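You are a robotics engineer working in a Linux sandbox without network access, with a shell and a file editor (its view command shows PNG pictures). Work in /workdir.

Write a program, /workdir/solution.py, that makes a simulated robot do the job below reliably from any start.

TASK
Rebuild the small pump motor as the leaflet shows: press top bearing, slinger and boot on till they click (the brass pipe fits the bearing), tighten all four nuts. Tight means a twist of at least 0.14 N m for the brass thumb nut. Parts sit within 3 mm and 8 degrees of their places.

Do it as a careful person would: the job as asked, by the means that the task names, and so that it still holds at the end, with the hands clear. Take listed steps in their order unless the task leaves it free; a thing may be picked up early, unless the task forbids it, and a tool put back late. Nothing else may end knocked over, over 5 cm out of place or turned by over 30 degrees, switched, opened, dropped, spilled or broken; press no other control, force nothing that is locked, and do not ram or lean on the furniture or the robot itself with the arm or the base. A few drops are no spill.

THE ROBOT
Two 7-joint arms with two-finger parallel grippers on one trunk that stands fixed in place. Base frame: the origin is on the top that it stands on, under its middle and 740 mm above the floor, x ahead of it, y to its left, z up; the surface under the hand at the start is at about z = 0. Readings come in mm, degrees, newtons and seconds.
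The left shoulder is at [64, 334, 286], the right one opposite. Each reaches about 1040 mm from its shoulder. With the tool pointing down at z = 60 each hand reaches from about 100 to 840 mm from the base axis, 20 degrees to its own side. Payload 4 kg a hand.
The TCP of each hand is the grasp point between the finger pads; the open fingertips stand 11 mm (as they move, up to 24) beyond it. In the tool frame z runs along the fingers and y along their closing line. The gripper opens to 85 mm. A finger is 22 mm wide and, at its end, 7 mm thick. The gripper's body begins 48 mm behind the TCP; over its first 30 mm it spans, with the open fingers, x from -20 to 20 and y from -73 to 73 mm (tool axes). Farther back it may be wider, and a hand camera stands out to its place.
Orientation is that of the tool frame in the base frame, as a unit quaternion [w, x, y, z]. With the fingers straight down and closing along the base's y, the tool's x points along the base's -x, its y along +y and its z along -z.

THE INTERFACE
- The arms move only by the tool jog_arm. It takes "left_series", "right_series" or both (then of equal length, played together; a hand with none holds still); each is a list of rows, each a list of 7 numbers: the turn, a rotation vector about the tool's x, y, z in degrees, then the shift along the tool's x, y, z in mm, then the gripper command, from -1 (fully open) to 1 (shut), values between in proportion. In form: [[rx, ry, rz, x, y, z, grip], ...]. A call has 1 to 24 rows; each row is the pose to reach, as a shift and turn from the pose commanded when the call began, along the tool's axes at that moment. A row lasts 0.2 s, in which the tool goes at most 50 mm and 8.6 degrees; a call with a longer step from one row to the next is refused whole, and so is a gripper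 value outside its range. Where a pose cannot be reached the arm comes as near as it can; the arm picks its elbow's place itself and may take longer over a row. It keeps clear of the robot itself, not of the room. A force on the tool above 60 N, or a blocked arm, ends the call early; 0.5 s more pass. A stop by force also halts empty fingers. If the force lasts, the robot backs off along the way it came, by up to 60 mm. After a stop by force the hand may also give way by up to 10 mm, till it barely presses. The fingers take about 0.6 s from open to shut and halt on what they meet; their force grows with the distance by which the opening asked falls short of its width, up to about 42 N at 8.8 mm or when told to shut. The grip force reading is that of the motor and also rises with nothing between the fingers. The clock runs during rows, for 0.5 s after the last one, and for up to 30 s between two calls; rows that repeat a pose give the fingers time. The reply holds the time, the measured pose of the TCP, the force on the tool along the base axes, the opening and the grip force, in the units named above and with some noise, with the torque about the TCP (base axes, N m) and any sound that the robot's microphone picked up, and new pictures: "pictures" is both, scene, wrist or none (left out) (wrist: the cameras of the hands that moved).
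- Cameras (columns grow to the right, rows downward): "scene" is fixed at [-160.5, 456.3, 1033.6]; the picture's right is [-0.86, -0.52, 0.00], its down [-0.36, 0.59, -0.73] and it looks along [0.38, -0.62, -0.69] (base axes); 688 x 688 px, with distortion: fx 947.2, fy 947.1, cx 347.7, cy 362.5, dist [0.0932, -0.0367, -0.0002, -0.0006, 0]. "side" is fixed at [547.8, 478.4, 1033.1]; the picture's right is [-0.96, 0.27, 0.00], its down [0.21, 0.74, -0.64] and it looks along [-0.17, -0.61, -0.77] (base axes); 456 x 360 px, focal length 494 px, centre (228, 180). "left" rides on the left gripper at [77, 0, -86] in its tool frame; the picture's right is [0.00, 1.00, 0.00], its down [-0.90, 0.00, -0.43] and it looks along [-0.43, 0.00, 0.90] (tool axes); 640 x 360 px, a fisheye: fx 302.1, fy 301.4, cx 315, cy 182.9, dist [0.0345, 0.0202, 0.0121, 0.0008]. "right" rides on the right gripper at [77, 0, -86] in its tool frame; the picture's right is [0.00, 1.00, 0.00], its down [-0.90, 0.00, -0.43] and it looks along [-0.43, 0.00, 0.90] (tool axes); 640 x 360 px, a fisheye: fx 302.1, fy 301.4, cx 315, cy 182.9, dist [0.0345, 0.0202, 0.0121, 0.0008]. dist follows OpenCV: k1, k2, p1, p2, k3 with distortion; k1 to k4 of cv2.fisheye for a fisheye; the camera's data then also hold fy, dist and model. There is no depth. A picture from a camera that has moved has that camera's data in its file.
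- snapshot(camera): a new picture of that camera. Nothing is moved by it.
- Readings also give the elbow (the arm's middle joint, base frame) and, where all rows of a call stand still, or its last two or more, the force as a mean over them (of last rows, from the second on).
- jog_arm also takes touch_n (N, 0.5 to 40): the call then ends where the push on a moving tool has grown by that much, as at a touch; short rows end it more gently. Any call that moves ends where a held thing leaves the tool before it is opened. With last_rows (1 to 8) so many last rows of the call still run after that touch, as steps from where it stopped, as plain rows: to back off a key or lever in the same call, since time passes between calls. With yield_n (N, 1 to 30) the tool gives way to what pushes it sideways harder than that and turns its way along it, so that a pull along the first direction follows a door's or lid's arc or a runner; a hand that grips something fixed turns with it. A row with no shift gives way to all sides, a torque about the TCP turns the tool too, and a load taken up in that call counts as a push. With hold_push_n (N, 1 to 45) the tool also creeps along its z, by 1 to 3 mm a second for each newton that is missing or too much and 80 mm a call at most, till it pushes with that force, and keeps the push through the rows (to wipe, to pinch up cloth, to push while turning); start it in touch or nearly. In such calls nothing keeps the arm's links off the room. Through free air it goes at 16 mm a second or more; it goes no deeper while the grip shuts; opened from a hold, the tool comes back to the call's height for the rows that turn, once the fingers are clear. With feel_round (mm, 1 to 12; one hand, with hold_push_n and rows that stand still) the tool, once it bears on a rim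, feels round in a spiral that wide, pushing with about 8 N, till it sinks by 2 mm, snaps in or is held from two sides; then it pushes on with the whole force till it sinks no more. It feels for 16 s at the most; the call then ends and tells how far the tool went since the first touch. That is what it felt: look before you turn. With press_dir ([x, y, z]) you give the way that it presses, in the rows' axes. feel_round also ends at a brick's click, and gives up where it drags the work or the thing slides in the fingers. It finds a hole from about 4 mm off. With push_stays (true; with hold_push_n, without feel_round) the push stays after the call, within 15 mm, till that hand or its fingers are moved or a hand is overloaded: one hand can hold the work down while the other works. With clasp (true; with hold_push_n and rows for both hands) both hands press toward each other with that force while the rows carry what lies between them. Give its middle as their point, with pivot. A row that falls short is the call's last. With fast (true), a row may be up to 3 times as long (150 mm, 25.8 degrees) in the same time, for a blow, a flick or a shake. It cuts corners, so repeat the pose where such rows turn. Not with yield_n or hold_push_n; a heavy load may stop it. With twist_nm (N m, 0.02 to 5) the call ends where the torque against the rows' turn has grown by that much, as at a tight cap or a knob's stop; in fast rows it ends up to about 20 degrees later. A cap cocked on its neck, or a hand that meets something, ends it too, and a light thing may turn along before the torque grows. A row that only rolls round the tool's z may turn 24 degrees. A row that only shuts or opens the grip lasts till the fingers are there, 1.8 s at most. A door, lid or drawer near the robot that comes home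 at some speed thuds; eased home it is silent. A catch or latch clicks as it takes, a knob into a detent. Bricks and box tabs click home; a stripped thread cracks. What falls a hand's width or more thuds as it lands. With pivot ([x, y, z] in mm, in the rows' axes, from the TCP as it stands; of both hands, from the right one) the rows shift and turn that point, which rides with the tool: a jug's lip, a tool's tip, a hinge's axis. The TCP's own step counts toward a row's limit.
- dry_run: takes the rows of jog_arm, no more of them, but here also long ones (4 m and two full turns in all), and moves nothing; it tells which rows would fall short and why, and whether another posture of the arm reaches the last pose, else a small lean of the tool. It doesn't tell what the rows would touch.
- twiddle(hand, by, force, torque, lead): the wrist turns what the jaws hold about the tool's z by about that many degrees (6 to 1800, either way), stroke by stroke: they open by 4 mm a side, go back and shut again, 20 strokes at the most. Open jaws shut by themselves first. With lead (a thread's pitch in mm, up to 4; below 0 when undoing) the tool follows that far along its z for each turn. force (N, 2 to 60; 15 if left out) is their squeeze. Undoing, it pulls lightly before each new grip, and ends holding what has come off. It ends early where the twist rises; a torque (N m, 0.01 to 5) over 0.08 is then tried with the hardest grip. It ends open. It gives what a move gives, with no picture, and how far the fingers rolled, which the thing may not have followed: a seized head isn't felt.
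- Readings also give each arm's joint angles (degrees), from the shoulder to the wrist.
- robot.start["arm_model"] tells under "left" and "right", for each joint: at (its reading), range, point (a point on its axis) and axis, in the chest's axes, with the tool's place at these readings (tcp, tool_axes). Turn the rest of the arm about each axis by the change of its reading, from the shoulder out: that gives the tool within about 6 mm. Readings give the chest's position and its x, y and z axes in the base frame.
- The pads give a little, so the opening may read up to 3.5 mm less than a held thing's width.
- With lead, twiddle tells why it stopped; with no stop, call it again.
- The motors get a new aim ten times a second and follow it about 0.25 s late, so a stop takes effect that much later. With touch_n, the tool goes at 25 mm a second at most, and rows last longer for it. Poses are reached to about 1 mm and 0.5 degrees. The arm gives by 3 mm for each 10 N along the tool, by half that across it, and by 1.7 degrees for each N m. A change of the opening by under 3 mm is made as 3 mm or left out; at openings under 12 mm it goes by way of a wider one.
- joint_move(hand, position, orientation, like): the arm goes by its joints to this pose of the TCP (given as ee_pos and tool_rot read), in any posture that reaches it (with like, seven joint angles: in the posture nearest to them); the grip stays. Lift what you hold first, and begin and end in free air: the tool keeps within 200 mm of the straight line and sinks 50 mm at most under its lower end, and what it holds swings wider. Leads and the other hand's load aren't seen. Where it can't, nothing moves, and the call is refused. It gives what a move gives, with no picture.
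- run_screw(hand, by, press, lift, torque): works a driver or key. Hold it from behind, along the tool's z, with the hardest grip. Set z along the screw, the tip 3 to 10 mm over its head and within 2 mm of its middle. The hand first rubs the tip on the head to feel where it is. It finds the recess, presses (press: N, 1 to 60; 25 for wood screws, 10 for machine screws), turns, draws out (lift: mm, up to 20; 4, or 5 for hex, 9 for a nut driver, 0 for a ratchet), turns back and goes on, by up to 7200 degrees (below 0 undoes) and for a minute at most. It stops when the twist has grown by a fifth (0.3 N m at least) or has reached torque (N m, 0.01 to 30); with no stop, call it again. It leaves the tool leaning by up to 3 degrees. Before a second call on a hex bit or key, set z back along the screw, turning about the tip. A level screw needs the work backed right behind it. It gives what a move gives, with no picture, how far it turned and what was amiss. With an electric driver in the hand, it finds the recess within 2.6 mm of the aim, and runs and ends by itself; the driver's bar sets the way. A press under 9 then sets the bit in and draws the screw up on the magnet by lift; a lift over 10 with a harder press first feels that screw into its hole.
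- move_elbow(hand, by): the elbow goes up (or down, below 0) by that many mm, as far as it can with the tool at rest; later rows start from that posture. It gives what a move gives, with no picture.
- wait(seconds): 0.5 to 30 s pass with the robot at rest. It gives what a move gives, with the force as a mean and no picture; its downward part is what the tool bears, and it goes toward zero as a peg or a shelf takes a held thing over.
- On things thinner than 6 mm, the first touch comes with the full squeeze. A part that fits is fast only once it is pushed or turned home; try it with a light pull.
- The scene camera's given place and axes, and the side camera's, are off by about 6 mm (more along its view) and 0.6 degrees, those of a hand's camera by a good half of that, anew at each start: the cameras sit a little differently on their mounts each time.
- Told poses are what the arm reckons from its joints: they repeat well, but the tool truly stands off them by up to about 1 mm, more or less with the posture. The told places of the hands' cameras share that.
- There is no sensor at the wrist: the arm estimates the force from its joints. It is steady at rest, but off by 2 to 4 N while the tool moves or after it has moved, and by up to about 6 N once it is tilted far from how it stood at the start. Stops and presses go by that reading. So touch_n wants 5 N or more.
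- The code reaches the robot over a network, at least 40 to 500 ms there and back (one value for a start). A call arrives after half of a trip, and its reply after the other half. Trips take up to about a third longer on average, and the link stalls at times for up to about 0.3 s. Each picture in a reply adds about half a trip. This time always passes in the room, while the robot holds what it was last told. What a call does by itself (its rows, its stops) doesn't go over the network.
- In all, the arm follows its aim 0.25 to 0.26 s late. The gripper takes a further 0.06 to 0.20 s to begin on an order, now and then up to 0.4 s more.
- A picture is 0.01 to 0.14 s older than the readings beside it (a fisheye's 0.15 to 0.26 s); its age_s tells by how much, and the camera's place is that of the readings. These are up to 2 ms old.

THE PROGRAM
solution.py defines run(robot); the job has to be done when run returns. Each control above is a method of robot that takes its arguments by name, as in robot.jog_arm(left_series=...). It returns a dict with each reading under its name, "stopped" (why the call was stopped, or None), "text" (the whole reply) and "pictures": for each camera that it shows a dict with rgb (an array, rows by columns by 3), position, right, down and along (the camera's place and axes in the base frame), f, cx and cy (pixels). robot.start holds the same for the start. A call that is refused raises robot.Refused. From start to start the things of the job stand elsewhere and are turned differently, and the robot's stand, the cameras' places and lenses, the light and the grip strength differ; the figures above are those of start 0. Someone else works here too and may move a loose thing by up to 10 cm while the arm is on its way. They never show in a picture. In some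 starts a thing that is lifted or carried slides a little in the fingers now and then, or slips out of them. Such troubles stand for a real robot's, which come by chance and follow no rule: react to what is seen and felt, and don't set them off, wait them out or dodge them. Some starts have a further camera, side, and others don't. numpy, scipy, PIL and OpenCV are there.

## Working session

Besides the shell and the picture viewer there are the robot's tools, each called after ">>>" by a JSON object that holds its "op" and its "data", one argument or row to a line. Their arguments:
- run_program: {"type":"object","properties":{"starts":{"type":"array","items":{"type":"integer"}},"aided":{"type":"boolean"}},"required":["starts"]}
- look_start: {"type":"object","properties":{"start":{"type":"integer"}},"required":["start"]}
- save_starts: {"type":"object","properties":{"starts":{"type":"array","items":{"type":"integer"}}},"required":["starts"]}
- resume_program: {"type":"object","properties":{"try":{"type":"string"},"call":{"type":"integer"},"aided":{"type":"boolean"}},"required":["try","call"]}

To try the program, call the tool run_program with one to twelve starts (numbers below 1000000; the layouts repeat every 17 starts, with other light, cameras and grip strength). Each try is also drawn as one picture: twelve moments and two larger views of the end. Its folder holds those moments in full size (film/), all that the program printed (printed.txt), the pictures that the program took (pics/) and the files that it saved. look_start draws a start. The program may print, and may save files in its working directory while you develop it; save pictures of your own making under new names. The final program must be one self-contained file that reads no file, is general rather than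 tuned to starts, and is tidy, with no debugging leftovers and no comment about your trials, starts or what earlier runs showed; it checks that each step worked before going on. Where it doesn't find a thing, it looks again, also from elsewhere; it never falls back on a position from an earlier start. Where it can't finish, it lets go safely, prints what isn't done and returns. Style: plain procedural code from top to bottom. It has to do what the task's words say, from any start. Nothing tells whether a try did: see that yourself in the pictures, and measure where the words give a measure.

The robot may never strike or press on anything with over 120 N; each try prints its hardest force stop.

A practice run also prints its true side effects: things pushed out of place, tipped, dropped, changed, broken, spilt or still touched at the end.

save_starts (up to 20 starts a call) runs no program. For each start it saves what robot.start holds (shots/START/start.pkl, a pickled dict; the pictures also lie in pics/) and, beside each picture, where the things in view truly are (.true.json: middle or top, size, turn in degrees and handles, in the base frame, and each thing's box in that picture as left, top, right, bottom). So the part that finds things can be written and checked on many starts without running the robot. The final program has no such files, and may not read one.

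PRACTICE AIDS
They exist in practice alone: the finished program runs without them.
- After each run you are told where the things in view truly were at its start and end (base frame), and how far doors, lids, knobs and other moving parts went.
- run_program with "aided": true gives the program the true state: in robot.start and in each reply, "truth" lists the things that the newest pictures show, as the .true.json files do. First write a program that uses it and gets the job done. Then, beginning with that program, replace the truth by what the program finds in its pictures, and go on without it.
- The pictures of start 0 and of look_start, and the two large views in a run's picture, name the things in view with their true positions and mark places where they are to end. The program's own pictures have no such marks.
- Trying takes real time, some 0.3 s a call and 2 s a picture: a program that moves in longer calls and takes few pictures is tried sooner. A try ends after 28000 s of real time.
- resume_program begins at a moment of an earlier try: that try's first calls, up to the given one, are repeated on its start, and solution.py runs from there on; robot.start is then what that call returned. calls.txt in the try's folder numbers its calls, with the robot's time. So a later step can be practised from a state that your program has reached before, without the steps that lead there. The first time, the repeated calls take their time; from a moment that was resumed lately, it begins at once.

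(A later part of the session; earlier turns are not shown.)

```bash
cd /workdir && cat dev/src/45_room.py dev/src/50_arm.py dev/src/55_survey.py
```

```text
# ---------------------------------------------------------------- room for the hand

CELL = 2.
LEVELS = np.r_[0:20:4, 20:160:5, 160:400:20]
BODY = [(-20, 20, 0, 68, -95, -48), (38, 99, 0, 18, -125, -81), (-58, -30, 0, 20, -118, -82), (35, 80, 0, 46, -170, -135)]


def map_ground():
    return ground_grid(S.jig[:2] + [-480, -560], S.jig[:2] + [420, 460], CELL)


def footprint(part):
    """Discs (middle, radius, height) that cover a loose part."""
    if not part.tilt:
        return [(part.xy, reach_of(part.kind), height_of(part.kind) + 8 * (part.kind == 'capacitor'))]
    foot, axes = frame_of(part)
    return [(point[:2], outer, point[2] + outer * abs(axes[2, 0]) - S.bench) for _, outer, z0, z1, _ in SHAPES[part.kind]
            for point in foot + axes[:, 2] * np.linspace(z0, z1, 2 + int((z1 - z0) / outer))[:, None]]


def map_bench(cams):
    """Maps the heights of all that isn't a loose part: what the mat was never seen through is solid."""
    ground = map_ground()
    bare = [cv2.morphologyEx(np.float32(likeness(cam, 'mat') > 0.5) * cam.clear, cv2.MORPH_OPEN, np.ones((3, 3)))
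            for cam in cams]
    heights = np.full(ground.shape[:2], 110, np.float32)
    for z in (80, 60, 45, 30, 20, 10, 1):
        for cam, mat in zip(cams, bare):
            heights[sample(mat, project(cam, ground + [0, 0, z])) > 0.5] = z - 1
    wall = np.argmax((heights == 0).sum(0) > 60)
    S.corner = ground[0, 0, :2]
    for xy, radius, _ in itertools.chain(*map(footprint, S.loose)):
        draw_disc(heights, xy, radius + 5, 0)
    x, y = np.moveaxis((ground - S.jig) @ spin(S.jig_yaw), 2, 0)[:2]
    heights[(abs(x) < 80) & (y > -75) & (y < 105)] = 0
    heights = cv2.morphologyEx(heights, cv2.MORPH_OPEN, np.ones((3, 3)))
    heights[(abs(x) < 65) & (abs(y) < 62)] = 8
    heights[np.hypot(abs(x) - 58, abs(y) - 54) < 5] = 12
    ahead = ground[:, 0, 0] > S.jig[0] + 120
    solid = heights[ahead] > 0
    heights[ahead] = solid * (np.cumsum(solid, 0) * CELL * 1.8 + 4)
    heights[:, :wall] = 999
    for pillar in (S.base, (0, 0), S.base * [1, -1]):
        draw_disc(heights, pillar, 50, 999)
    S.heights, S.wall = heights, ground[0, wall, 1]


def draw_disc(heights, xy, radius, height):
    x, y = ((np.asarray(xy) - S.corner) / CELL * 16).round().astype(int).tolist()
    cv2.circle(heights, (y, x), int(radius / CELL * 16), float(height), -1, shift=4)


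def free_room(but=(), finished=False, margin=0):
    """For each level, how far each cell is from anything that rises above it.

    Some loose parts may be left out, the rest given a margin, and the motor taken as finished.
    """
    heights, fitted = S.heights.copy(), SHAPES if finished else S.fitted
    discs = [(xy, radius + margin, height) for p in S.loose if not any(p is other for other in but)
             for xy, radius, height in footprint(p)]
    discs += [(on_jig(*stud)[:2], 11 if 'bell' in fitted else 3, 138 if 'nut' in fitted else 131) for stud in STUDS]
    discs += [(S.jig[:2], 42, 132 if 'bell' in fitted else 103 if 'stator' in fitted else 31),
              (S.jig[:2], 15, (SHAFT_TOP + 32 * ('pipe' in S.fitted)) * ('rotor' in fitted)),
              (on_jig(*CUP)[:2], 16, 84 if 'capacitor' in fitted else 32)]
    for xy, radius, height in discs:
        disc = np.zeros_like(heights)
        draw_disc(disc, xy, radius, height)
        heights = np.maximum(heights, disc)
    return np.array([cv2.distanceTransform(np.uint8(heights <= level), cv2.DIST_L2, 5) for level in LEVELS]) * CELL - 1


def gap(room, points, below=3):
    """The least level distance from these points to anything that rises to within `below` of them."""
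    level = np.maximum(np.searchsorted(LEVELS, points[:, 2] - S.bench - below, 'right') - 1, 0)
    cells = np.clip(((points[:, :2] - S.corner) / CELL).round().astype(int), 0, np.array(room.shape[1:]) - 1)
    return room[level, cells[:, 0], cells[:, 1]].min()


@functools.lru_cache(None)
def hand_points(width):
    """Points on the fingers, and on the rest of the hand and the wrist, in the tool frame."""
    fingers, body = (np.vstack([box_points(box, step) * [1, side, 1] for box in boxes for side in (1, -1)])
                     for boxes, step in ((finger_boxes(width), 8), (BODY, 12)))
    wrist = [circle(0, 0, z, 38 if z > -170 else 45, 24)[:, :3] for z in range(-99, -340, -20)]
    return fingers, np.vstack([body, *wrist])


def hand_gap(room, tcp, axes, width):
    """How much room the hand has to spare; its body is given 4 mm more than its fingers."""
    fingers, body = (points @ axes.T + tcp for points in hand_points(round(width)))
    return min(gap(room, fingers), gap(room, body, 6) - 4) if body[:, 2].min() > S.bench + 11 else -1


def on_jig(x, y, z=0):
    return S.jig + spin(S.jig_yaw) @ [x, y, z]

# ---------------------------------------------------------------- moving the arm

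class Trouble(Exception):
    """A step that could not be done."""


class Refusal(Trouble):
    """A move that the robot would not make."""


class NoWay(Trouble):
    """A pose to which no clear route leads."""


def call(control, **arguments):
    """Calls the robot, and keeps track of the pose that the hand is told to hold."""
    try:
        reply = getattr(S.robot, control)(**arguments)
    except S.robot.Refused as refusal:
        S.aim, S.aim_axes = tool()
        raise Refusal('the robot refused a move (%s)' % refusal)
    S.reply = {**{k: v for k, v in S.reply.items() if k.startswith(('left_', 'right_'))}, **reply}
    tcp, axes = tool()
    S.aim = np.where(np.abs(tcp - S.aim) > 1.5, tcp, S.aim)
    if np.linalg.norm(turn_between(axes, S.aim_axes)) > 1.5:
        S.aim_axes = axes
    note(control, arguments)  #DBG
    if S.held and opening() < S.held.least:
        kind, S.held = S.held.kind, None
        raise Trouble('the %s slipped out of the fingers' % kind)
    return S.reply


def tool(hand='right'):
    w, x, y, z = S.reply[hand + '_tool_rot']
    return np.array(S.reply[hand + '_ee_pos'], float), Rotation.from_quat([x, y, z, w]).as_matrix()


def here():
    heading = bearing_of([-S.aim_axes[1, 1], S.aim_axes[0, 1]])
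    return np.array([*S.aim, heading, -math.degrees(math.asin(S.aim_axes[:2, 2] @ unit(heading)))])


def raised(pose, by):
    return pose + [0, 0, by, 0, 0]


def backed(pose, by):
    return pose - np.r_[tool_axes(*pose[3:])[:, 2] * by, 0, 0]


def opening():
    return S.reply['right_width']


def arm_points(q):
    """The tool's place and axes, and each joint's place and axis, at these joint angles."""
    turn, shift, points, axes = np.eye(3), np.zeros(3), [], []
    for angle, rest, point, axis in zip(q, S.arm.at, S.arm.points, S.arm.axes):
        points.append(turn @ point + shift)
        axes.append(turn @ axis)
        step = turn_about(axis, angle - rest)
        turn, shift = turn @ step, turn @ (point - step @ point) + shift
    return turn @ S.arm.tcp + shift, turn @ S.arm.tool, np.array(points), np.array(axes)


def solve_joints(pose, swing):
    """Joint angles that reach the pose with the upper arm twisted by about that much, or None."""
    goal = tool_axes(*pose[3:])
    side = bearing_of((pose[:3] - 310 * goal[:, 2])[:2] - S.base)
    q = np.array([side - swing, 15, swing, 100, 0, 60, wrap(pose[3] - side)])
    for i in range(30):
        tcp, axes, points, joints = arm_points(q)
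        error = np.r_[(pose[:3] - tcp) / 300, Rotation.from_matrix(goal @ axes.T).as_rotvec()]
        if np.abs(error).max() < 1e-3 and i > 8:
            return q
        slope = np.vstack([np.cross(joints, tcp - points).T / 300, joints.T])
        inverse = slope.T @ np.linalg.inv(slope @ slope.T + 1e-3 * np.eye(6))
        upright = np.radians(q - swing) * [0, 0, -0.4 * (i < 8), 0, 0, 0, 0]
        step = inverse @ (error - slope @ upright) + upright
        q = np.clip(q + np.degrees(step) * min(1, 0.4 / np.abs(step).max()), *S.arm.range.T)
    return None


def arm_gap(points):
    """How much room the arm's links have to spare, from the wall, the robot's mast and its other shoulder."""
    links = np.vstack([np.linspace(points[a], points[b], 16) for a, b in ((1, 3), (3, 5), (5, 6))])[:, :2]
    return min(points[[3, 5], 1].min() - S.wall - 62, np.hypot(*links.T).min() - 106,
               np.hypot(*(links - S.base * [1, -1]).T).min() - 140)


def posture(pose):
    """Joint angles that reach the pose with the elbow up and the links clear, or None."""
    for swing in (0, 35, -35, 70, -70):
        q = solve_joints(pose, swing)
        if q is None and not swing:
            break
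        if q is not None and arm_gap(arm_points(q)[2]) > 0:
            return q
    return None


def reachable(*poses, spare=0):
    """Whether the arm reaches all these poses, with so many degrees to spare in each joint.

    Those are ruled out that need the wrist where it has just failed to go.
    """
    if any(np.linalg.norm((backed(pose, 300) - backed(other, 300))[:3]) < 35 for pose in poses for other in S.beyond):
        return False
    return all(q is not None and np.abs(q[:, None] - S.arm.range).min() >= spare for q in map(posture, poses))


def jog(pose, step=40, hold=0, width=None, pictures='none', **options):
    """Moves straight to the pose and stays there for some rows. Returns why it was stopped, or None."""
    if width is not None:
        S.width = width
    turn, shift = turn_between(S.aim_axes, tool_axes(*pose[3:])), (pose[:3] - S.aim) @ S.aim_axes
    turn *= np.linalg.norm(turn) > 0.5
    count = min(max(1, math.ceil(np.linalg.norm(shift) / step), math.ceil(np.linalg.norm(turn) / 8)), 24 - hold)
    rows = [[*(np.r_[turn, shift] * min(1, (i + 1) / count)).tolist(), float(np.clip(1 - S.width / 42.5, -1, 1))]
            for i in range(count + hold)]
    S.aim, S.aim_axes = pose[:3], S.aim_axes @ Rotation.from_rotvec(turn, degrees=True).as_matrix()
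    reply = call('jog_arm', right_series=rows, pictures=pictures, **options)
    if 'out of reach' in reply['text'] and np.linalg.norm(tool()[0] - pose[:3]) > 2:
        S.beyond.append(pose)
        raise Trouble('the arm fell short')
    return reply['stopped']


def move(pose, **options):
    """Moves straight to a pose in free air."""
    if jog(pose, **options):
        raise Trouble('the hand met something')


def look(pose, **options):
    """Goes to a pose close by and takes a picture there."""
    stopped = jog(pose, hold=2, pictures='wrist', **options)
    picture = call('snapshot', camera='right')['pictures'] if stopped else S.reply['pictures']
    keep(picture['right'])  #DBG
    return hand_view(picture['right'], *tool(), opening())


def joint_move(pose, q):
    S.aim, S.aim_axes = pose[:3], tool_axes(*pose[3:])
    x, y, z, w = Rotation.from_matrix(S.aim_axes).as_quat().tolist()
    if call('joint_move', hand='right', position=pose[:3].tolist(), orientation=[w, x, y, z], like=q.tolist())['stopped']:
        raise Trouble('the arm met something')


def grip(width):
    jog(here(), width=width)


def load_points(tcp, axes):
    """Points on the rims of the held part."""
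    if not S.held:
        return np.array([tcp])
    return (rim_points(S.held.kind) @ S.held.axes.T + S.held.foot) @ axes.T + tcp


def way_is_clear(room, a, b, least):
    """Whether the arm has this much room while its joints go from angles a to b; a tight way may be tighter at its ends."""
    (first, one, joints, _), (last, other, _, _) = arm_points(a), arm_points(b)
    leans_round = min(one[2, 2], other[2, 2]) > -0.96 and abs(b - a)[6] > 170
    if leans_round or any(np.abs(np.r_[a, b] - way).max() < 30 for way in S.refused):
        return False
    spare = min(0, arm_gap(joints)) - 4
    count = 2 + int(np.abs(b - a).max() / 2)
    for t in sorted(np.linspace(0, 1, count + 1), key=lambda t: t * count % 5):
        tcp, axes, points, _ = arm_points(a + (b - a) * t)
        low = tcp - [0, 0, 12 * min(1, 8 * t, 8 - 8 * t)]
        need = least if least > 6 else min(least, np.linalg.norm(tcp - [first, last], axis=1).min() / 4 - 1.5)
        if (np.linalg.norm(tcp - first - (last - first) * t) > 170 or arm_gap(points) < spare
                or min(hand_gap(room, low, axes, opening()), gap(room, load_points(low, axes))) < need):
            return False
    return True


def find_route(room, goal, least):
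    """The shortest clear route: straight up, by the joints through any stops, and straight down to the goal.

    The stops are picked from poses scattered along the way and from those by which the hand has come.
    """
    start, now = here(), np.array(S.reply['right_joint angles'])
    hang = start[2] - min(load_points(*tool())[:, 2].min(), start[2] - 25)
    ups, downs = ([raised(pose, by) for by in sorted({max(0, z + hang - pose[2]) for z in (0, 60, 100, 140, 180, 220)})]
                  for pose in (start, goal))
    sides, vias = [bearing_of(pose[:2] - S.base) for pose in (start, goal)], []
    rolls = [wrap(pose[3] - side) for pose, side in zip((start, goal), sides)]
    for t, swing, reach, z in np.random.default_rng(least).random((40, 4)):
        side = np.interp(t, (0, 1), sides) + 50 * (swing - 0.5)
        vias.append(np.array([*(S.base + (250 + 250 * reach) * unit(side)), 110 + 150 * z + hang,
                              side + np.interp(t, (0, 1), rolls), 0]))
    poses = ups + downs + vias + S.trail[-8:]
    angles = functools.lru_cache(None)(lambda i: posture(poses[i]) if i else now)
    ends = range(len(ups), len(ups) + len(downs))
    queue, done = [((poses[i][2] - start[2]) / 5 + 10 * (i > 0), [i]) for i in range(len(ups))], set()
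    while queue:
        cost, route = heapq.heappop(queue)
        i = route[-1]
        if i == -1:
            route[-1] = len(ups)
            return [(poses[k], angles(k)) for k in route]
        if i in done or angles(i) is None or len(route) > 1 and not way_is_clear(room, angles(route[-2]), angles(i), least):
            continue
        done.add(i)
        if i in ends:
            heapq.heappush(queue, (cost, route + [-1]))
        for k in range(len(ups), len(poses)):
            extra = (poses[k][2] - goal[2]) / 5 + 10 * (k > ends[0]) if k in ends else 150 + k
            heapq.heappush(queue, (cost + extra + 1, route + [k]))
    return None


def travel(goal, width=None):
    """Goes to a pose in free air, clear of everything on the bench; if it can, also of where parts may have gone.

    The empty fingers are set to the width before the hand comes down.
    """
    routes = (find_route(free_room(margin=margin), goal, least) for margin, least in ((100, 15), (0, 15), (0, 6), (0, 2)))
    route = next(filter(None, routes), None)
    log('travel', goal, route and [pose[:3].round().tolist() for pose, _ in route[:-1]])
    if not route:
        raise NoWay('no way leads to where the hand has to go')
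    if route[0][0][2] > here()[2] + 1:
        move(route[0][0])
    for pose, q in route[1:-1]:
        try:
            joint_move(pose, q)
            S.trail.append(pose)
        except Refusal:
            S.refused.append(np.r_[S.reply['right_joint angles'], q])
            log('REFUSED', pose, q, np.array(S.reply['right_joint angles']))
            if len(S.refused) % 5 == 0:
                S.beyond.append(goal)
                raise NoWay('the robot finds no way to where the hand has to go')
            return travel(goal, width)
    if width is not None:
        S.width = width
        if here()[2] > goal[2] + 3 and opening() > width + 15:
            grip(width)
    if here()[2] > goal[2] + 3:
        move(goal)


def read_arm(start):
    model, chest = start['arm_model']['right'], np.array(start['chest position'])
    axes = np.array(model['axis'], float)
    S.arm = SimpleNamespace(
        at=model['at'], range=np.array(model['range']) + np.outer([2.5] * 6 + [6], [1, -1]),
        points=np.array(model['point']) + chest,
        axes=axes / np.linalg.norm(axes, axis=1, keepdims=True), tcp=np.array(model['tcp']) + chest,
        tool=np.array(model['tool_axes'], float).T)
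    S.base = S.arm.points[0, :2]

# ---------------------------------------------------------------- looking the bench over

# Rounds of views: the hand's height and heading, and its places relative to the jig.
SURVEYS = [
    (300, 0, [(60, 30), (60, -150), (60, -330), (-130, -330), (-250, -350), (-130, -150), (-130, 30), (-220, 90)]),
    (260, -90, [(-250, 200), (-80, 200), (90, 170), (90, -60), (-60, -60), (-200, -20), (-60, -230), (90, -250), (-200, -300)]),
]


def park_left():
    """Swings the left hand round its shoulder, out of the right one's way."""
    tcp, axes = tool('left')
    shoulder = S.base * [1, -1]
    side, reach = bearing_of(tcp[:2] - shoulder), np.linalg.norm(tcp[:2] - shoulder)
    way = [[*(shoulder + (reach + (310 - reach) * t) * unit(side + (30 - side) * t)), tcp[2] + (380 - tcp[2]) * t]
           for t in np.linspace(0, 1, 21)[1:]]
    call('jog_arm', left_series=[[0, 0, 0, *((p - tcp) @ axes).tolist(), -1] for p in way], fast=True, pictures='none')


def view_from(pose):
    """Takes a picture from high over the bench, or returns None where the arm can't go there."""
    pose = np.array(pose, float)
    q = posture(pose)
    if q is None or S.heights is not None and hand_gap(free_room(), pose[:3], tool_axes(*pose[3:]), 85) < 8:
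        return None
    with contextlib.suppress(NoWay):
        if S.heights is None:
            joint_move(pose, q)
        else:
            travel(pose)
        return look(pose, width=85)


def find_jig():
    """Finds the jig, and learns from views of it how the hand's camera sits on its mount."""
    rough = rough_jig([read_picture(picture) for picture in S.reply['pictures'].values()])
    park_left()
    cams = []
    for y in (None, -250, 0, -450):
        if y is not None:
            cams.append(view_from([380, y, 380, 0, 0]))
            rough = rough_jig(cams + [read_picture(call('snapshot', camera='scene')['pictures']['scene'])])
        if rough is not None:
            first = 90 if S.reply['right_joint angles'][6] > 0 else -90
            views = [view_from([*rough, z, heading, 0]) for heading, z in ((first, 180), (0, 290), (-first, 180), (0, 180))]
            views = [cam for cam in views if cam]
            mount, S.jig, S.jig_yaw, quality = calibrate(views, rough)
            if quality > 0.45 and len(views) > 2:
                S.mount, S.bench = mount, S.jig[2]
                return [mounted(cam, mount) for cam in views]
    raise Trouble('the jig was not found')


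def wanted():
    """The kinds of all the parts that should be on the bench."""
    return [kind for kind in SHAPES for _ in range(COUNTS.get(kind, 1) - S.fitted.count(kind))]


def missing():
    """The kinds of the parts that should be on the bench but are not known to be there."""
    return list((Counter(wanted()) - Counter(p.kind for p in S.loose)).elements())


def study(kind, xy):
    """Looks at the place of a part from close by and from three sides. Returns how the part rests there, or None."""
    room, cams, sides, size = free_room(), [], [], max(height_of(kind), 2 * radius_of(kind))
    for z in 50 + 0.8 * size + np.array([0, 40, 90, 150]):
        views = [(side, side + turn) for side in range(0, 360, 20) for turn in (90, -90)]
        for side, heading in sorted(views, key=lambda v: abs(wrap(v[1] - here()[3]))):
            pose = np.array([*(xy + 0.75 * (z + 86) * unit(side) - 40 * unit(heading)), z, heading, 0])
            sight = np.linspace([*xy, 10], pose[:3] + [*(77 * unit(heading)), 86], 40)
            sight = sight[(sight[:, 2] > size) & (np.linalg.norm(sight[:, :2] - xy, axis=1) > size / 2 + 12)]
            if (len(cams) < 3 and all(abs(wrap(side - other)) > 70 for other in sides)
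                    and gap(room, sight, 0) > 3
                    and hand_gap(room, pose[:3], tool_axes(heading, 0), 85) > 15 and reachable(pose)):
                cams += filter(None, [view_from(pose)])
                sides.append(side)
    part = cams and make_out(cams, kind, xy)
    if cams and np.linalg.norm(part.xy - xy) > size / 4:
        part = make_out(cams, kind, part.xy)
    log('study', kind, xy, len(cams), cams and [(o.xy.round(1).tolist(), round(o.tilt), round(o.yaw), round(o.sure, 2), round(o.merit, 2)) for o in S.options if o is part or frame_of(o)[1][:, 2] @ frame_of(part)[1][:, 2] < 0.8][:3])
    return part if cams and part.sure > (0.13 if len(cams) > 1 else 0.2) else None


def bare_ground(cams):
    """The cells of the map that show the mat or hold a loose part."""
    ground = map_ground()
    bare = np.float32(colour_map(cams, 'mat', ground + [0, 0, 6])[1] > 0.5) * (ground[..., 0] < S.jig[0] + 190)
    for xy, radius, height in itertools.chain(*map(footprint, S.loose)):
        draw_disc(bare, xy, radius + 5 + height / 3, 1)
    return cv2.erode(bare * (S.heights == 0), np.ones((3, 3)))


def search(cams, kind, hints):
    """Looks for a part that has strayed, where the bench used to be bare and is now covered. Returns it or None."""
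    ground, radius = map_ground(), radius_of(kind)
    colour = [tube[4] for tube in SHAPES[kind] if tube[4]][-1]
    like, _, covered = colour_map(cams, colour, ground + [0, 0, min(radius, height_of(kind), 12)])
    new = S.bare * covered ** 3 * (0.4 + like)
    for xy, reach, _ in itertools.chain(*map(footprint, S.loose)):
        draw_disc(new, xy, reach + 4, 0)
    spots = peaks_of(ring_mean(new, 0, max(radius, height_of(kind) / 4)), ground, radius + 5, 4)
    hints = hints + [xy for xy in spots if all(np.linalg.norm(xy - other) > radius for other in hints)]
    guesses = sorted((make_out(best_views(cams, kind, xy, 3), kind, xy) for xy in hints), key=lambda p: -p.sure)
    log('search', kind, [(g.xy.round().tolist(), round(g.tilt), round(g.sure, 2)) for g in guesses])
    S.dbg = ring_mean(new, 0, max(radius, height_of(kind) / 4)), spots  #DBG
    return next(filter(None, (study(kind, guess.xy) for guess in guesses[:3] if guess.sure > 0.07)), None)


def is_unmoved(cams, part):
    """Whether a part seems to be where it was. A low one is left till it is needed, and then looked at from close by."""
    return not is_among(part, S.let_down) and (
        height_of(part.kind) < 15 or match(best_views(cams, part.kind, part.xy), part, 4).sure > 0.18)


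def survey(cams):
    """Finds the parts and maps what else is on the bench. Where one is missing, it looks again from elsewhere.

    Later on, a part that isn't where it was may have fallen, so it is searched for in any pose.
    """
    known, studied = S.loose, []
    for z, heading, spots in SURVEYS:
        for xy in S.jig[:2] + spots:
            if np.linalg.norm(xy - S.base) > 200:
                cams += filter(None, [view_from([*xy, z, heading, 0])])
        if not cams:
            continue
        S.loose = found = find_parts(cams, wanted())
        log('found', len(S.loose), 'of', len(wanted()), [(p.kind, p.xy.round().tolist(), round(p.sure, 2)) for p in S.loose])
        if S.bare is not None:
            S.loose = studied + [p for p in known if not is_among(p, studied) and is_unmoved(cams, p)]
            map_bench(cams)
            for kind in missing():
                part = search(cams, kind, [p.xy for p in found + known if p.kind == kind and not is_among(p, S.loose)])
                if part:
                    studied.append(part)
                    S.loose.append(part)
        map_bench(cams)
        if not missing() and (S.bare is not None or min(p.sure for p in found) > 0.2):
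            break
    if S.bare is None:
        S.bare = bare_ground(cams)
    for part in S.loose:
        if part.kind == 'stator' and not part.tilt:
            part.yaw = nameplate(cams, part.xy)[0]
```

```bash
cd /workdir && cat dev/src/60_pick.py
```

```text
# ---------------------------------------------------------------- taking parts and putting them down

def rise_of(part):
    """How far a part rises over the fingertips that hold it."""
    return 2 * radius_of(part.kind) if part.tilt else height_of(part.kind) - GRIPS[part.kind][1]


def is_askew(part, heading):
    return part.tilt % 180 and abs(wrap(part.yaw - heading, 180)) > 8


def span_of(part, heading):
    """How wide a part is between fingers with this heading."""
    if not part.tilt:
        return 2 * GRIPS[part.kind][0]
    slant = abs(math.sin(math.radians(part.tilt)) * math.sin(math.radians(part.yaw - heading)))
    across, length, cos = 2 * radius_of(part.kind), height_of(part.kind), math.sqrt(1 - slant ** 2)
    return across * cos + length * slant if length < 35 else (across + 22 * slant) / (cos + 1e-6)


def grasp_pose(part, heading, lean):
    """The pose that holds a part; a leaning hand holds it near the fingers' low corner.

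    A fallen part is held by its widest tube.
    """
    sin, cos = math.sin(math.radians(abs(lean))), math.cos(math.radians(lean))
    if part.tilt:
        foot, axes = frame_of(part)
        z0, z1 = max(SHAPES[part.kind], key=lambda tube: tube[1])[2:4]
        point = foot + axes[:, 2] * np.clip((z0 + z1) / 2, *((z1 - 20, z1) if part.tilt < 135 else (z0, z0 + 20)))
        spare = point[2] - S.bench - 1.5
        across = max(0, 11 - spare / (sin + cos)) * np.clip(lean / 45, -1, 1)
        inside = min(8, (spare - (11 - abs(across)) * sin) / cos)
    else:
        _, height, floor = GRIPS[part.kind]
        across, inside = np.clip(lean / 4, -9, 9), 0
        point = np.array([*part.xy, S.bench + max(height, floor + 1.5 + (11 - abs(across)) * sin)])
    tips = fingertip(min(85, span_of(part, heading)))
    return np.array([*(point - tool_axes(heading, lean) @ [across, 0, tips - inside]), heading, lean])


def hover_pose(part, grasp):
    return backed(grasp, rise_of(part) + 32 + (35 if radius_of(part.kind) > 25 and not part.tilt else 0))


def suits_jig(kind, yaw):
    """Whether a part with this yaw in the hand can be fitted: on the stator the fingers must pass between the studs."""
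    return kind != 'stator' or abs(wrap(yaw, 90)) < 17 and abs(wrap(yaw)) > 45


def ways_to_take(part):
    """Groups of headings and leans, each with what it costs; the better groups first.

    A standing part is best taken upright, a fallen one with the wrist leaning toward its top, so that the hand can stand it up.
    Where there is no room for that, it is taken askew, to be laid elsewhere.
    """
    around, leans = part.yaw + np.arange(0, 360, 5), range(-60, 46, 5)
    if not part.tilt:
        return [[(heading, 0, 0) for heading in around if suits_jig(part.kind, part.yaw - heading)],
                [(heading, lean, abs(lean) / 4) for heading in around for lean in leans]]
    if part.tilt == 180:
        return [[(heading, lean, abs(abs(lean) - 50) / 2) for heading in around for lean in leans]]
    ways = [(part.yaw + turn, lean, lean * side) for turn, side in ((0, 1), (180, -1)) for lean in leans]
    either = part.kind in EITHER_WAY_UP and part.tilt == 90
    return [[(heading, lean, abs((abs(toward) if either else toward) - min(45, part.tilt / 2))) for heading, lean, toward in ways],
            [(heading, lean, abs(wrap(heading - part.yaw, 90)) / 2 + abs(lean) / 4)
             for heading in around for lean in leans if span_of(part, heading) < 76]]


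def grasps(part, room):
    """Yields the poses and openings with which the part can be taken, the best first."""
    for ways, least in zip(ways_to_take(part), (0 if part.tilt == 180 else 2, 0)):
        options = []
        for (heading, lean, cost), margin in itertools.product(ways, (6, 3)):
            pose, width = grasp_pose(part, heading, lean), min(85, span_of(part, heading) + 2 * margin)
            side = (pose[:2] + 310 * math.sin(math.radians(lean)) * unit(heading)) - S.base
            if np.linalg.norm(side) > 200 and abs(wrap(heading - bearing_of(side))) < 170:
                spare = hand_gap(room, pose[:3], tool_axes(heading, lean), width)
                if spare > least:
                    options.append((cost + 40 / spare + 12 / margin + abs(wrap(heading)) / 90, pose, width))
        for _, pose, width in sorted(options, key=lambda o: o[0]):
            hover = hover_pose(part, pose)
            if hand_gap(room, hover[:3], tool_axes(*pose[3:]), width) > 0 and reachable(pose, hover, spare=3 * (part.tilt > 0)):
                yield pose, width


def can_take(part, room):
    return next(grasps(part, room), None) is not None


def face_nameplate(part):
    """Looks at the stator from its sides until it is clear which way its nameplate faces. Returns whether it is."""
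    cams, tried, aim, doubt, room = [], [], part.yaw, 360, free_room()
    for _ in range(7):
        poses = [np.array([*(part.xy + out * unit(side)), z, side + turn, 0])
                 for side in range(0, 360, 15) for out, z, turn in ((60, 150, 0), (100, 230, 0), (190, 260, 180))
                 if all(abs(wrap(side - old)) > 25 for old in tried)]
        poses.sort(key=lambda p: abs(wrap(bearing_of(p[:2] - part.xy) - aim)) + p[2] / 4)
        pose = next((p for p in poses if hand_gap(room, p[:3], tool_axes(*p[3:]), 85) > 12 and reachable(p)), None)
        if pose is None:
            break
        tried.append(bearing_of(pose[:2] - part.xy))
        cams += filter(None, [view_from(pose)])
        if not cams:
            continue
        part.yaw, doubt, seen = nameplate(cams, examine(cams, 'stator', part.xy).xy)
        log('nameplate', part.yaw, doubt)
        if doubt < 9:
            break
        aim = part.yaw if doubt < 90 else np.convolve(np.tile(seen, 3), np.hanning(121), 'same')[360:720].argmin()
    return doubt < 30


def gauge(cam, carried=True):
    """Measures how the held part sits in the fingers; one that was carried may have slid down and tipped in them."""
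    held, tall = S.held, height_of(S.held.kind) > 50
    if held_askew():
        return
    middle = held.foot + held.axes[:, 2] * (([0, 0, fingertip(held.width) - 3] - held.foot) @ held.axes[:, 2])

    def sits(x):
        tilt = turn_about((0, 1, 0), x[3])
        return middle + x[:3] + tilt @ (held.foot - middle), tilt @ held.axes

    def seen(x):
        foot, axes = sits(x)
        return cam.tcp + cam.tool @ foot, cam.tool @ axes

    across, down, tip = (0.75, 2.2, 1.5) if carried else (1.5, 0.2, 0.2)
    spread = np.array([across, 0.15 if len(S.centres) > 1 else 0.7, down, tip if tall else 0.01])
    prior = np.array([0, np.median(S.centres or [0]) - held.foot[1], 0, 0])
    steps = np.stack(np.meshgrid(*(np.arange(-n, n + 1) * 0.5 for n in (8, round(3 * spread[1]), round(6 * down)))), -1)
    steps, options = steps.reshape(-1, 3), []
    for tilt in range(-12, 13) if tall and carried else [0]:
        origin, axes = seen(prior + [0, 0, 0, tilt])
        edges = outline_in(cam, held.kind, origin, axes)
        scores = edge_score(cam, edges, steps @ cam.tool.T) - 0.004 * (((steps / spread[:3]) ** 2).sum(1) + abs(tilt))
        options.append((scores.max(), prior + [*steps[scores.argmax()], tilt], placed(edges, -origin @ axes, axes.T)))
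    score, start, edges = max(options, key=lambda o: o[0])
    x, share = fit_edges(lambda x: [(cam, placed(edges, *seen(x)))], start, spread, (2, 1.5, 1.5), prior)
    log('gauge', held.kind, round(score, 2), x.round(2).tolist(), share)
    if share > 0.3:
        held.foot, held.axes = sits(x)
        if radius_of(held.kind) >= 15 and not carried:
            S.centres.append(held.foot[1])
    versus_truth()  #DBG


def reach_round(part, pose):
    """Lowers the open fingers round a part. Where one of them lands on it, they try a little to either side."""
    across, middle = tool_axes(*pose[3:])[:, 1], np.median(S.centres or [0]) / 2
    for shift in (0, math.copysign(1.2, middle), -math.copysign(1.2, middle)):
        goal = pose - np.r_[across * (middle + shift), 0, 0]
        move(backed(goal, rise_of(part) + 5))
        if not jog(goal, step=4, touch_n=9):
            return
    S.let_down.append(part)
    raise Trouble('the fingers do not go round the ' + part.kind)


def close_on(part):
    """Shuts the fingers on a part. Returns a picture of it, and the least opening at which they still hold it."""
    cam, span = look(here(), width=0), span_of(part, here()[3])
    least = min(height_of(part.kind), 1.4 * radius_of(part.kind)) if is_askew(part, here()[3]) else span
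    if not least - 4 < opening() < span + 2:
        S.let_down.append(part)
        raise Trouble('the fingers missed the ' + part.kind)
    return cam, min(least, opening() + 1) - 3.5


def hover_over(part):
    """Brings the open hand over a part. Returns the pose that is to hold it."""
    for pose, width in itertools.islice(grasps(part, free_room([part])), 0, 40, 5):
        with contextlib.suppress(NoWay):
            log('take', part.kind, pose, width)
            travel(hover_pose(part, pose), width)
            return pose
    raise Trouble('the hand has no room to take the ' + part.kind)


def take(part):
    """Takes a part from the bench and lifts it a little. A neighbour that is in the way is set aside first."""
    if not can_take(part, free_room([part])):
        for other in sorted(S.loose, key=lambda p: np.linalg.norm(p.xy - part.xy))[1:5]:
            if other.kind != 'pipe' and can_take(part, free_room([part, other])) and can_take(other, free_room([other])):
                take(other)
                set_aside(away_from=part.xy)
                break
    pose = hover_over(part)
    if not pinpoint(look(hover_pose(part, pose)), part):
        raise Trouble('the %s is no longer where it was' % part.kind)
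    if part.kind == 'pipe' and S.home is None:
        S.home = part.xy
    pose = grasp_pose(part, *pose[3:])
    if part.kind in EITHER_WAY_UP and part.tilt and frame_of(part)[1][:, 2] @ tool_axes(*pose[3:])[:, 2] > 0:
        part.tilt, part.yaw = 180 - part.tilt, part.yaw + 180
    reach_round(part, pose)
    (cam, least), (foot, axes) = close_on(part), frame_of(part)
    foot, axes = (foot - cam.tcp) @ cam.tool, tool_axes(*pose[3:]).T @ axes
    if not is_askew(part, pose[3]):
        foot[1] = 0
    S.held = SimpleNamespace(kind=part.kind, foot=foot, axes=axes, width=opening(), least=least, part=part)
    S.loose = [p for p in S.loose if p is not part]
    gauge(cam, carried=False)
    move(raised(here(), 30), step=15)


def held_lean():
    return bearing_of(-S.held.axes[[2, 0], 2])


def held_askew():
    return abs(S.held.axes[1, 2]) > 0.1


def held_yaw(heading):
    """Which way the held part faces when the hand has this heading."""
    return bearing_of(tool_axes(heading, held_lean()) @ S.held.axes[:, 0])


def holding_at(foot, heading):
    """The pose at which the held part stands upright with its foot at that point."""
    return np.array([*(foot - tool_axes(heading, held_lean()) @ S.held.foot), heading, held_lean()])


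def held_foot():
    tcp, axes = tool()
    return tcp + axes @ S.held.foot


def depth():
    return held_foot()[2] - S.bench


def sink(pose):
    """Lowers the hand to the pose, or until what it holds bears on something."""
    for _ in range(4):
        before = here()[2]
        if before > pose[2] + 9:
            jog(raised(pose, 7), step=4, touch_n=7)
        jog(raised(pose, max(0, here()[2] - 9 - pose[2])), step=1, touch_n=5)
        if here()[2] < pose[2] + 5 or here()[2] > before - 3:
            return


def let_go():
    width, S.held = S.held.width, None
    grip(min(85, width + 11))


def leans_to_put_down():
    """The leans with which the hand can put the held part down, the best first.

    A squat part settles by itself from a small tilt; one that can't be stood up in one go is laid on its side.
    """
    upright, squat, now = held_lean(), height_of(S.held.kind) < 30, here()[4]
    if not S.held.part.tilt or held_askew():
        return [now if held_askew() else upright]
    upright = now + wrap(upright - now) if S.held.part.tilt < 150 else now - math.copysign(abs(wrap(upright - now)), now)
    best, less, side = (np.clip(upright - math.copysign(tilt, upright - now), -60, 45) for tilt in (0, 15, 80 if squat else 90))
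    return [lean for lean in (best, less) if abs(upright - lean) < (30 if squat else 4)] + [side]


def landing(xy, heading, lean):
    """The pose at which the held part comes down on the bench at xy, and how far the fingertips are over the bench then."""
    axes = tool_axes(heading, lean)
    middle = axes @ (S.held.foot + S.held.axes[:, 2] * height_of(S.held.kind) / 2)
    tips = (hand_points(round(S.held.width))[0] @ axes[2]).min()
    low = min(load_points(np.zeros(3), axes)[:, 2].min(), tips - 1.5)
    return np.array([*(xy - middle[:2]), S.bench - low, heading, lean]), tips - low


def put_down(xy, heading, lean):
    """Puts the held part on the bench, and returns it. How a part that had fallen rests now is looked at anew."""
    held, offset = S.held, lean - held_lean()
    travel(raised(landing(xy, heading, lean)[0], 30))
    gauge(look(here()))
    pose, spare = landing(xy, heading, np.clip(held_lean() + offset, -62, 47))
    move(raised(pose, 16))
    sink(raised(pose, -min(3, spare - 1)))
    if here()[2] > pose[2] + 7:
        draw_disc(S.heights, xy, reach_of(held.kind), here()[2] - pose[2] + 5)
        raise Trouble('something is in the way of the ' + held.kind)
    part = resting(held.kind, xy, 0, held_yaw(heading))
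    let_go()
    S.loose.append(part)
    move(hover_pose(held.part, here()))
    if held.part.tilt:
        part = study(held.kind, xy)
        S.loose[-1:] = filter(None, [part])
        if not part:
            raise Trouble('the %s did not stay where it was put' % held.kind)
    part.tight = held.part.tight
    return part


def has_room(room, pose, width):
    """Whether the hand can come to this pose and leave it with ease."""
    return (all(hand_gap(room, backed(pose, by)[:3], tool_axes(*pose[3:]), width) > 10 for by in (0, 60))
            and reachable(pose, backed(pose, 130), raised(pose, 100), spare=5))


def set_aside(away_from=None):
    """Puts the held part on a free spot from which it can best be taken: standing if it can be, else on its side."""
    room, kind, now, options = free_room(finished=True), S.held.kind, here(), []
    width = min(85, S.held.width + 13)
    for spot in ground_grid(S.jig[:2] + [-330, -430], S.jig[:2] + [130, 240], 15).reshape(-1, 3):
        spare = gap(room, np.array([spot])) - reach_of(kind)
        if spare > 15 and 275 < np.linalg.norm(spot[:2] - S.base) < 600 and (
                away_from is None or np.linalg.norm(spot[:2] - away_from) > 130):
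            detour = np.linalg.norm(spot[:2] - now[:2]) / 10 + np.linalg.norm(spot - S.jig) / 20
            cramped = max(0, S.wall + 260 - spot[1], 260 - np.linalg.norm(spot[:2])) / 2
            options.append((detour + cramped - min(spare, 60), spot[:2]))
    for lean, (_, xy) in itertools.product(leans_to_put_down(), sorted(options, key=lambda o: o[0])):
        turned = now[3] + bearing_of(xy - S.base) - bearing_of(now[:2] - S.base)
        for heading in turned + np.array(sorted(range(-150, 181, 30), key=abs)):
            top = tool_axes(heading, lean) @ S.held.axes[:, 2]
            if top[2] < 0.8:
                lying = resting(kind, xy, 90, bearing_of(top))
                again = [grasp_pose(lying, lying.yaw + turn, way) for turn, way in ((180, -45), (0, 45))]
            else:
                again = [grasp_pose(resting(kind, xy), wrap(held_yaw(heading) + 90, 180) * (kind == 'stator'), 0)]
            pose = landing(xy, heading, lean)[0]
            if (gap(room, load_points(pose[:3], tool_axes(heading, lean))) > 10 and has_room(room, pose, width)
                    and any(has_room(room, p, width) for p in again)):
                log('set aside', kind, pose)
                with contextlib.suppress(NoWay):
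                    return put_down(xy, heading, lean)
    raise Trouble('there is no free spot for the ' + kind)


def standing(kind):
    """The part of this kind that is next to be used, stood up if it has fallen. A bearing that proved tight comes last."""
    parts = [p for p in S.loose if p.kind == kind]
    if not parts:
        raise Trouble('the %s was not found' % kind)
    part = min(parts, key=lambda p: (p.tight, -p.tilt, np.linalg.norm(p.xy - S.jig[:2])))
    for count in range(7):
        if not part.tilt:
            return part
        take(part)
        part = set_aside(away_from=part.xy if count > 1 else None)
    raise Trouble('the %s could not be stood up' % kind)


def fetch(kind):
    """Takes a part of this kind with the hand upright.

    One that needs a leaning hand is first stood elsewhere, and so is a stator whose nameplate doesn't show.
    """
    part = standing(kind)
    for _ in range(4):
        known = kind != 'stator' or face_nameplate(part)
        take(part)
        if known and abs(held_lean()) < 3 and suits_jig(kind, held_yaw(0)):
            return
        part = set_aside(away_from=None if known else part.xy)
    raise Trouble('the %s could not be taken upright' % kind)
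```

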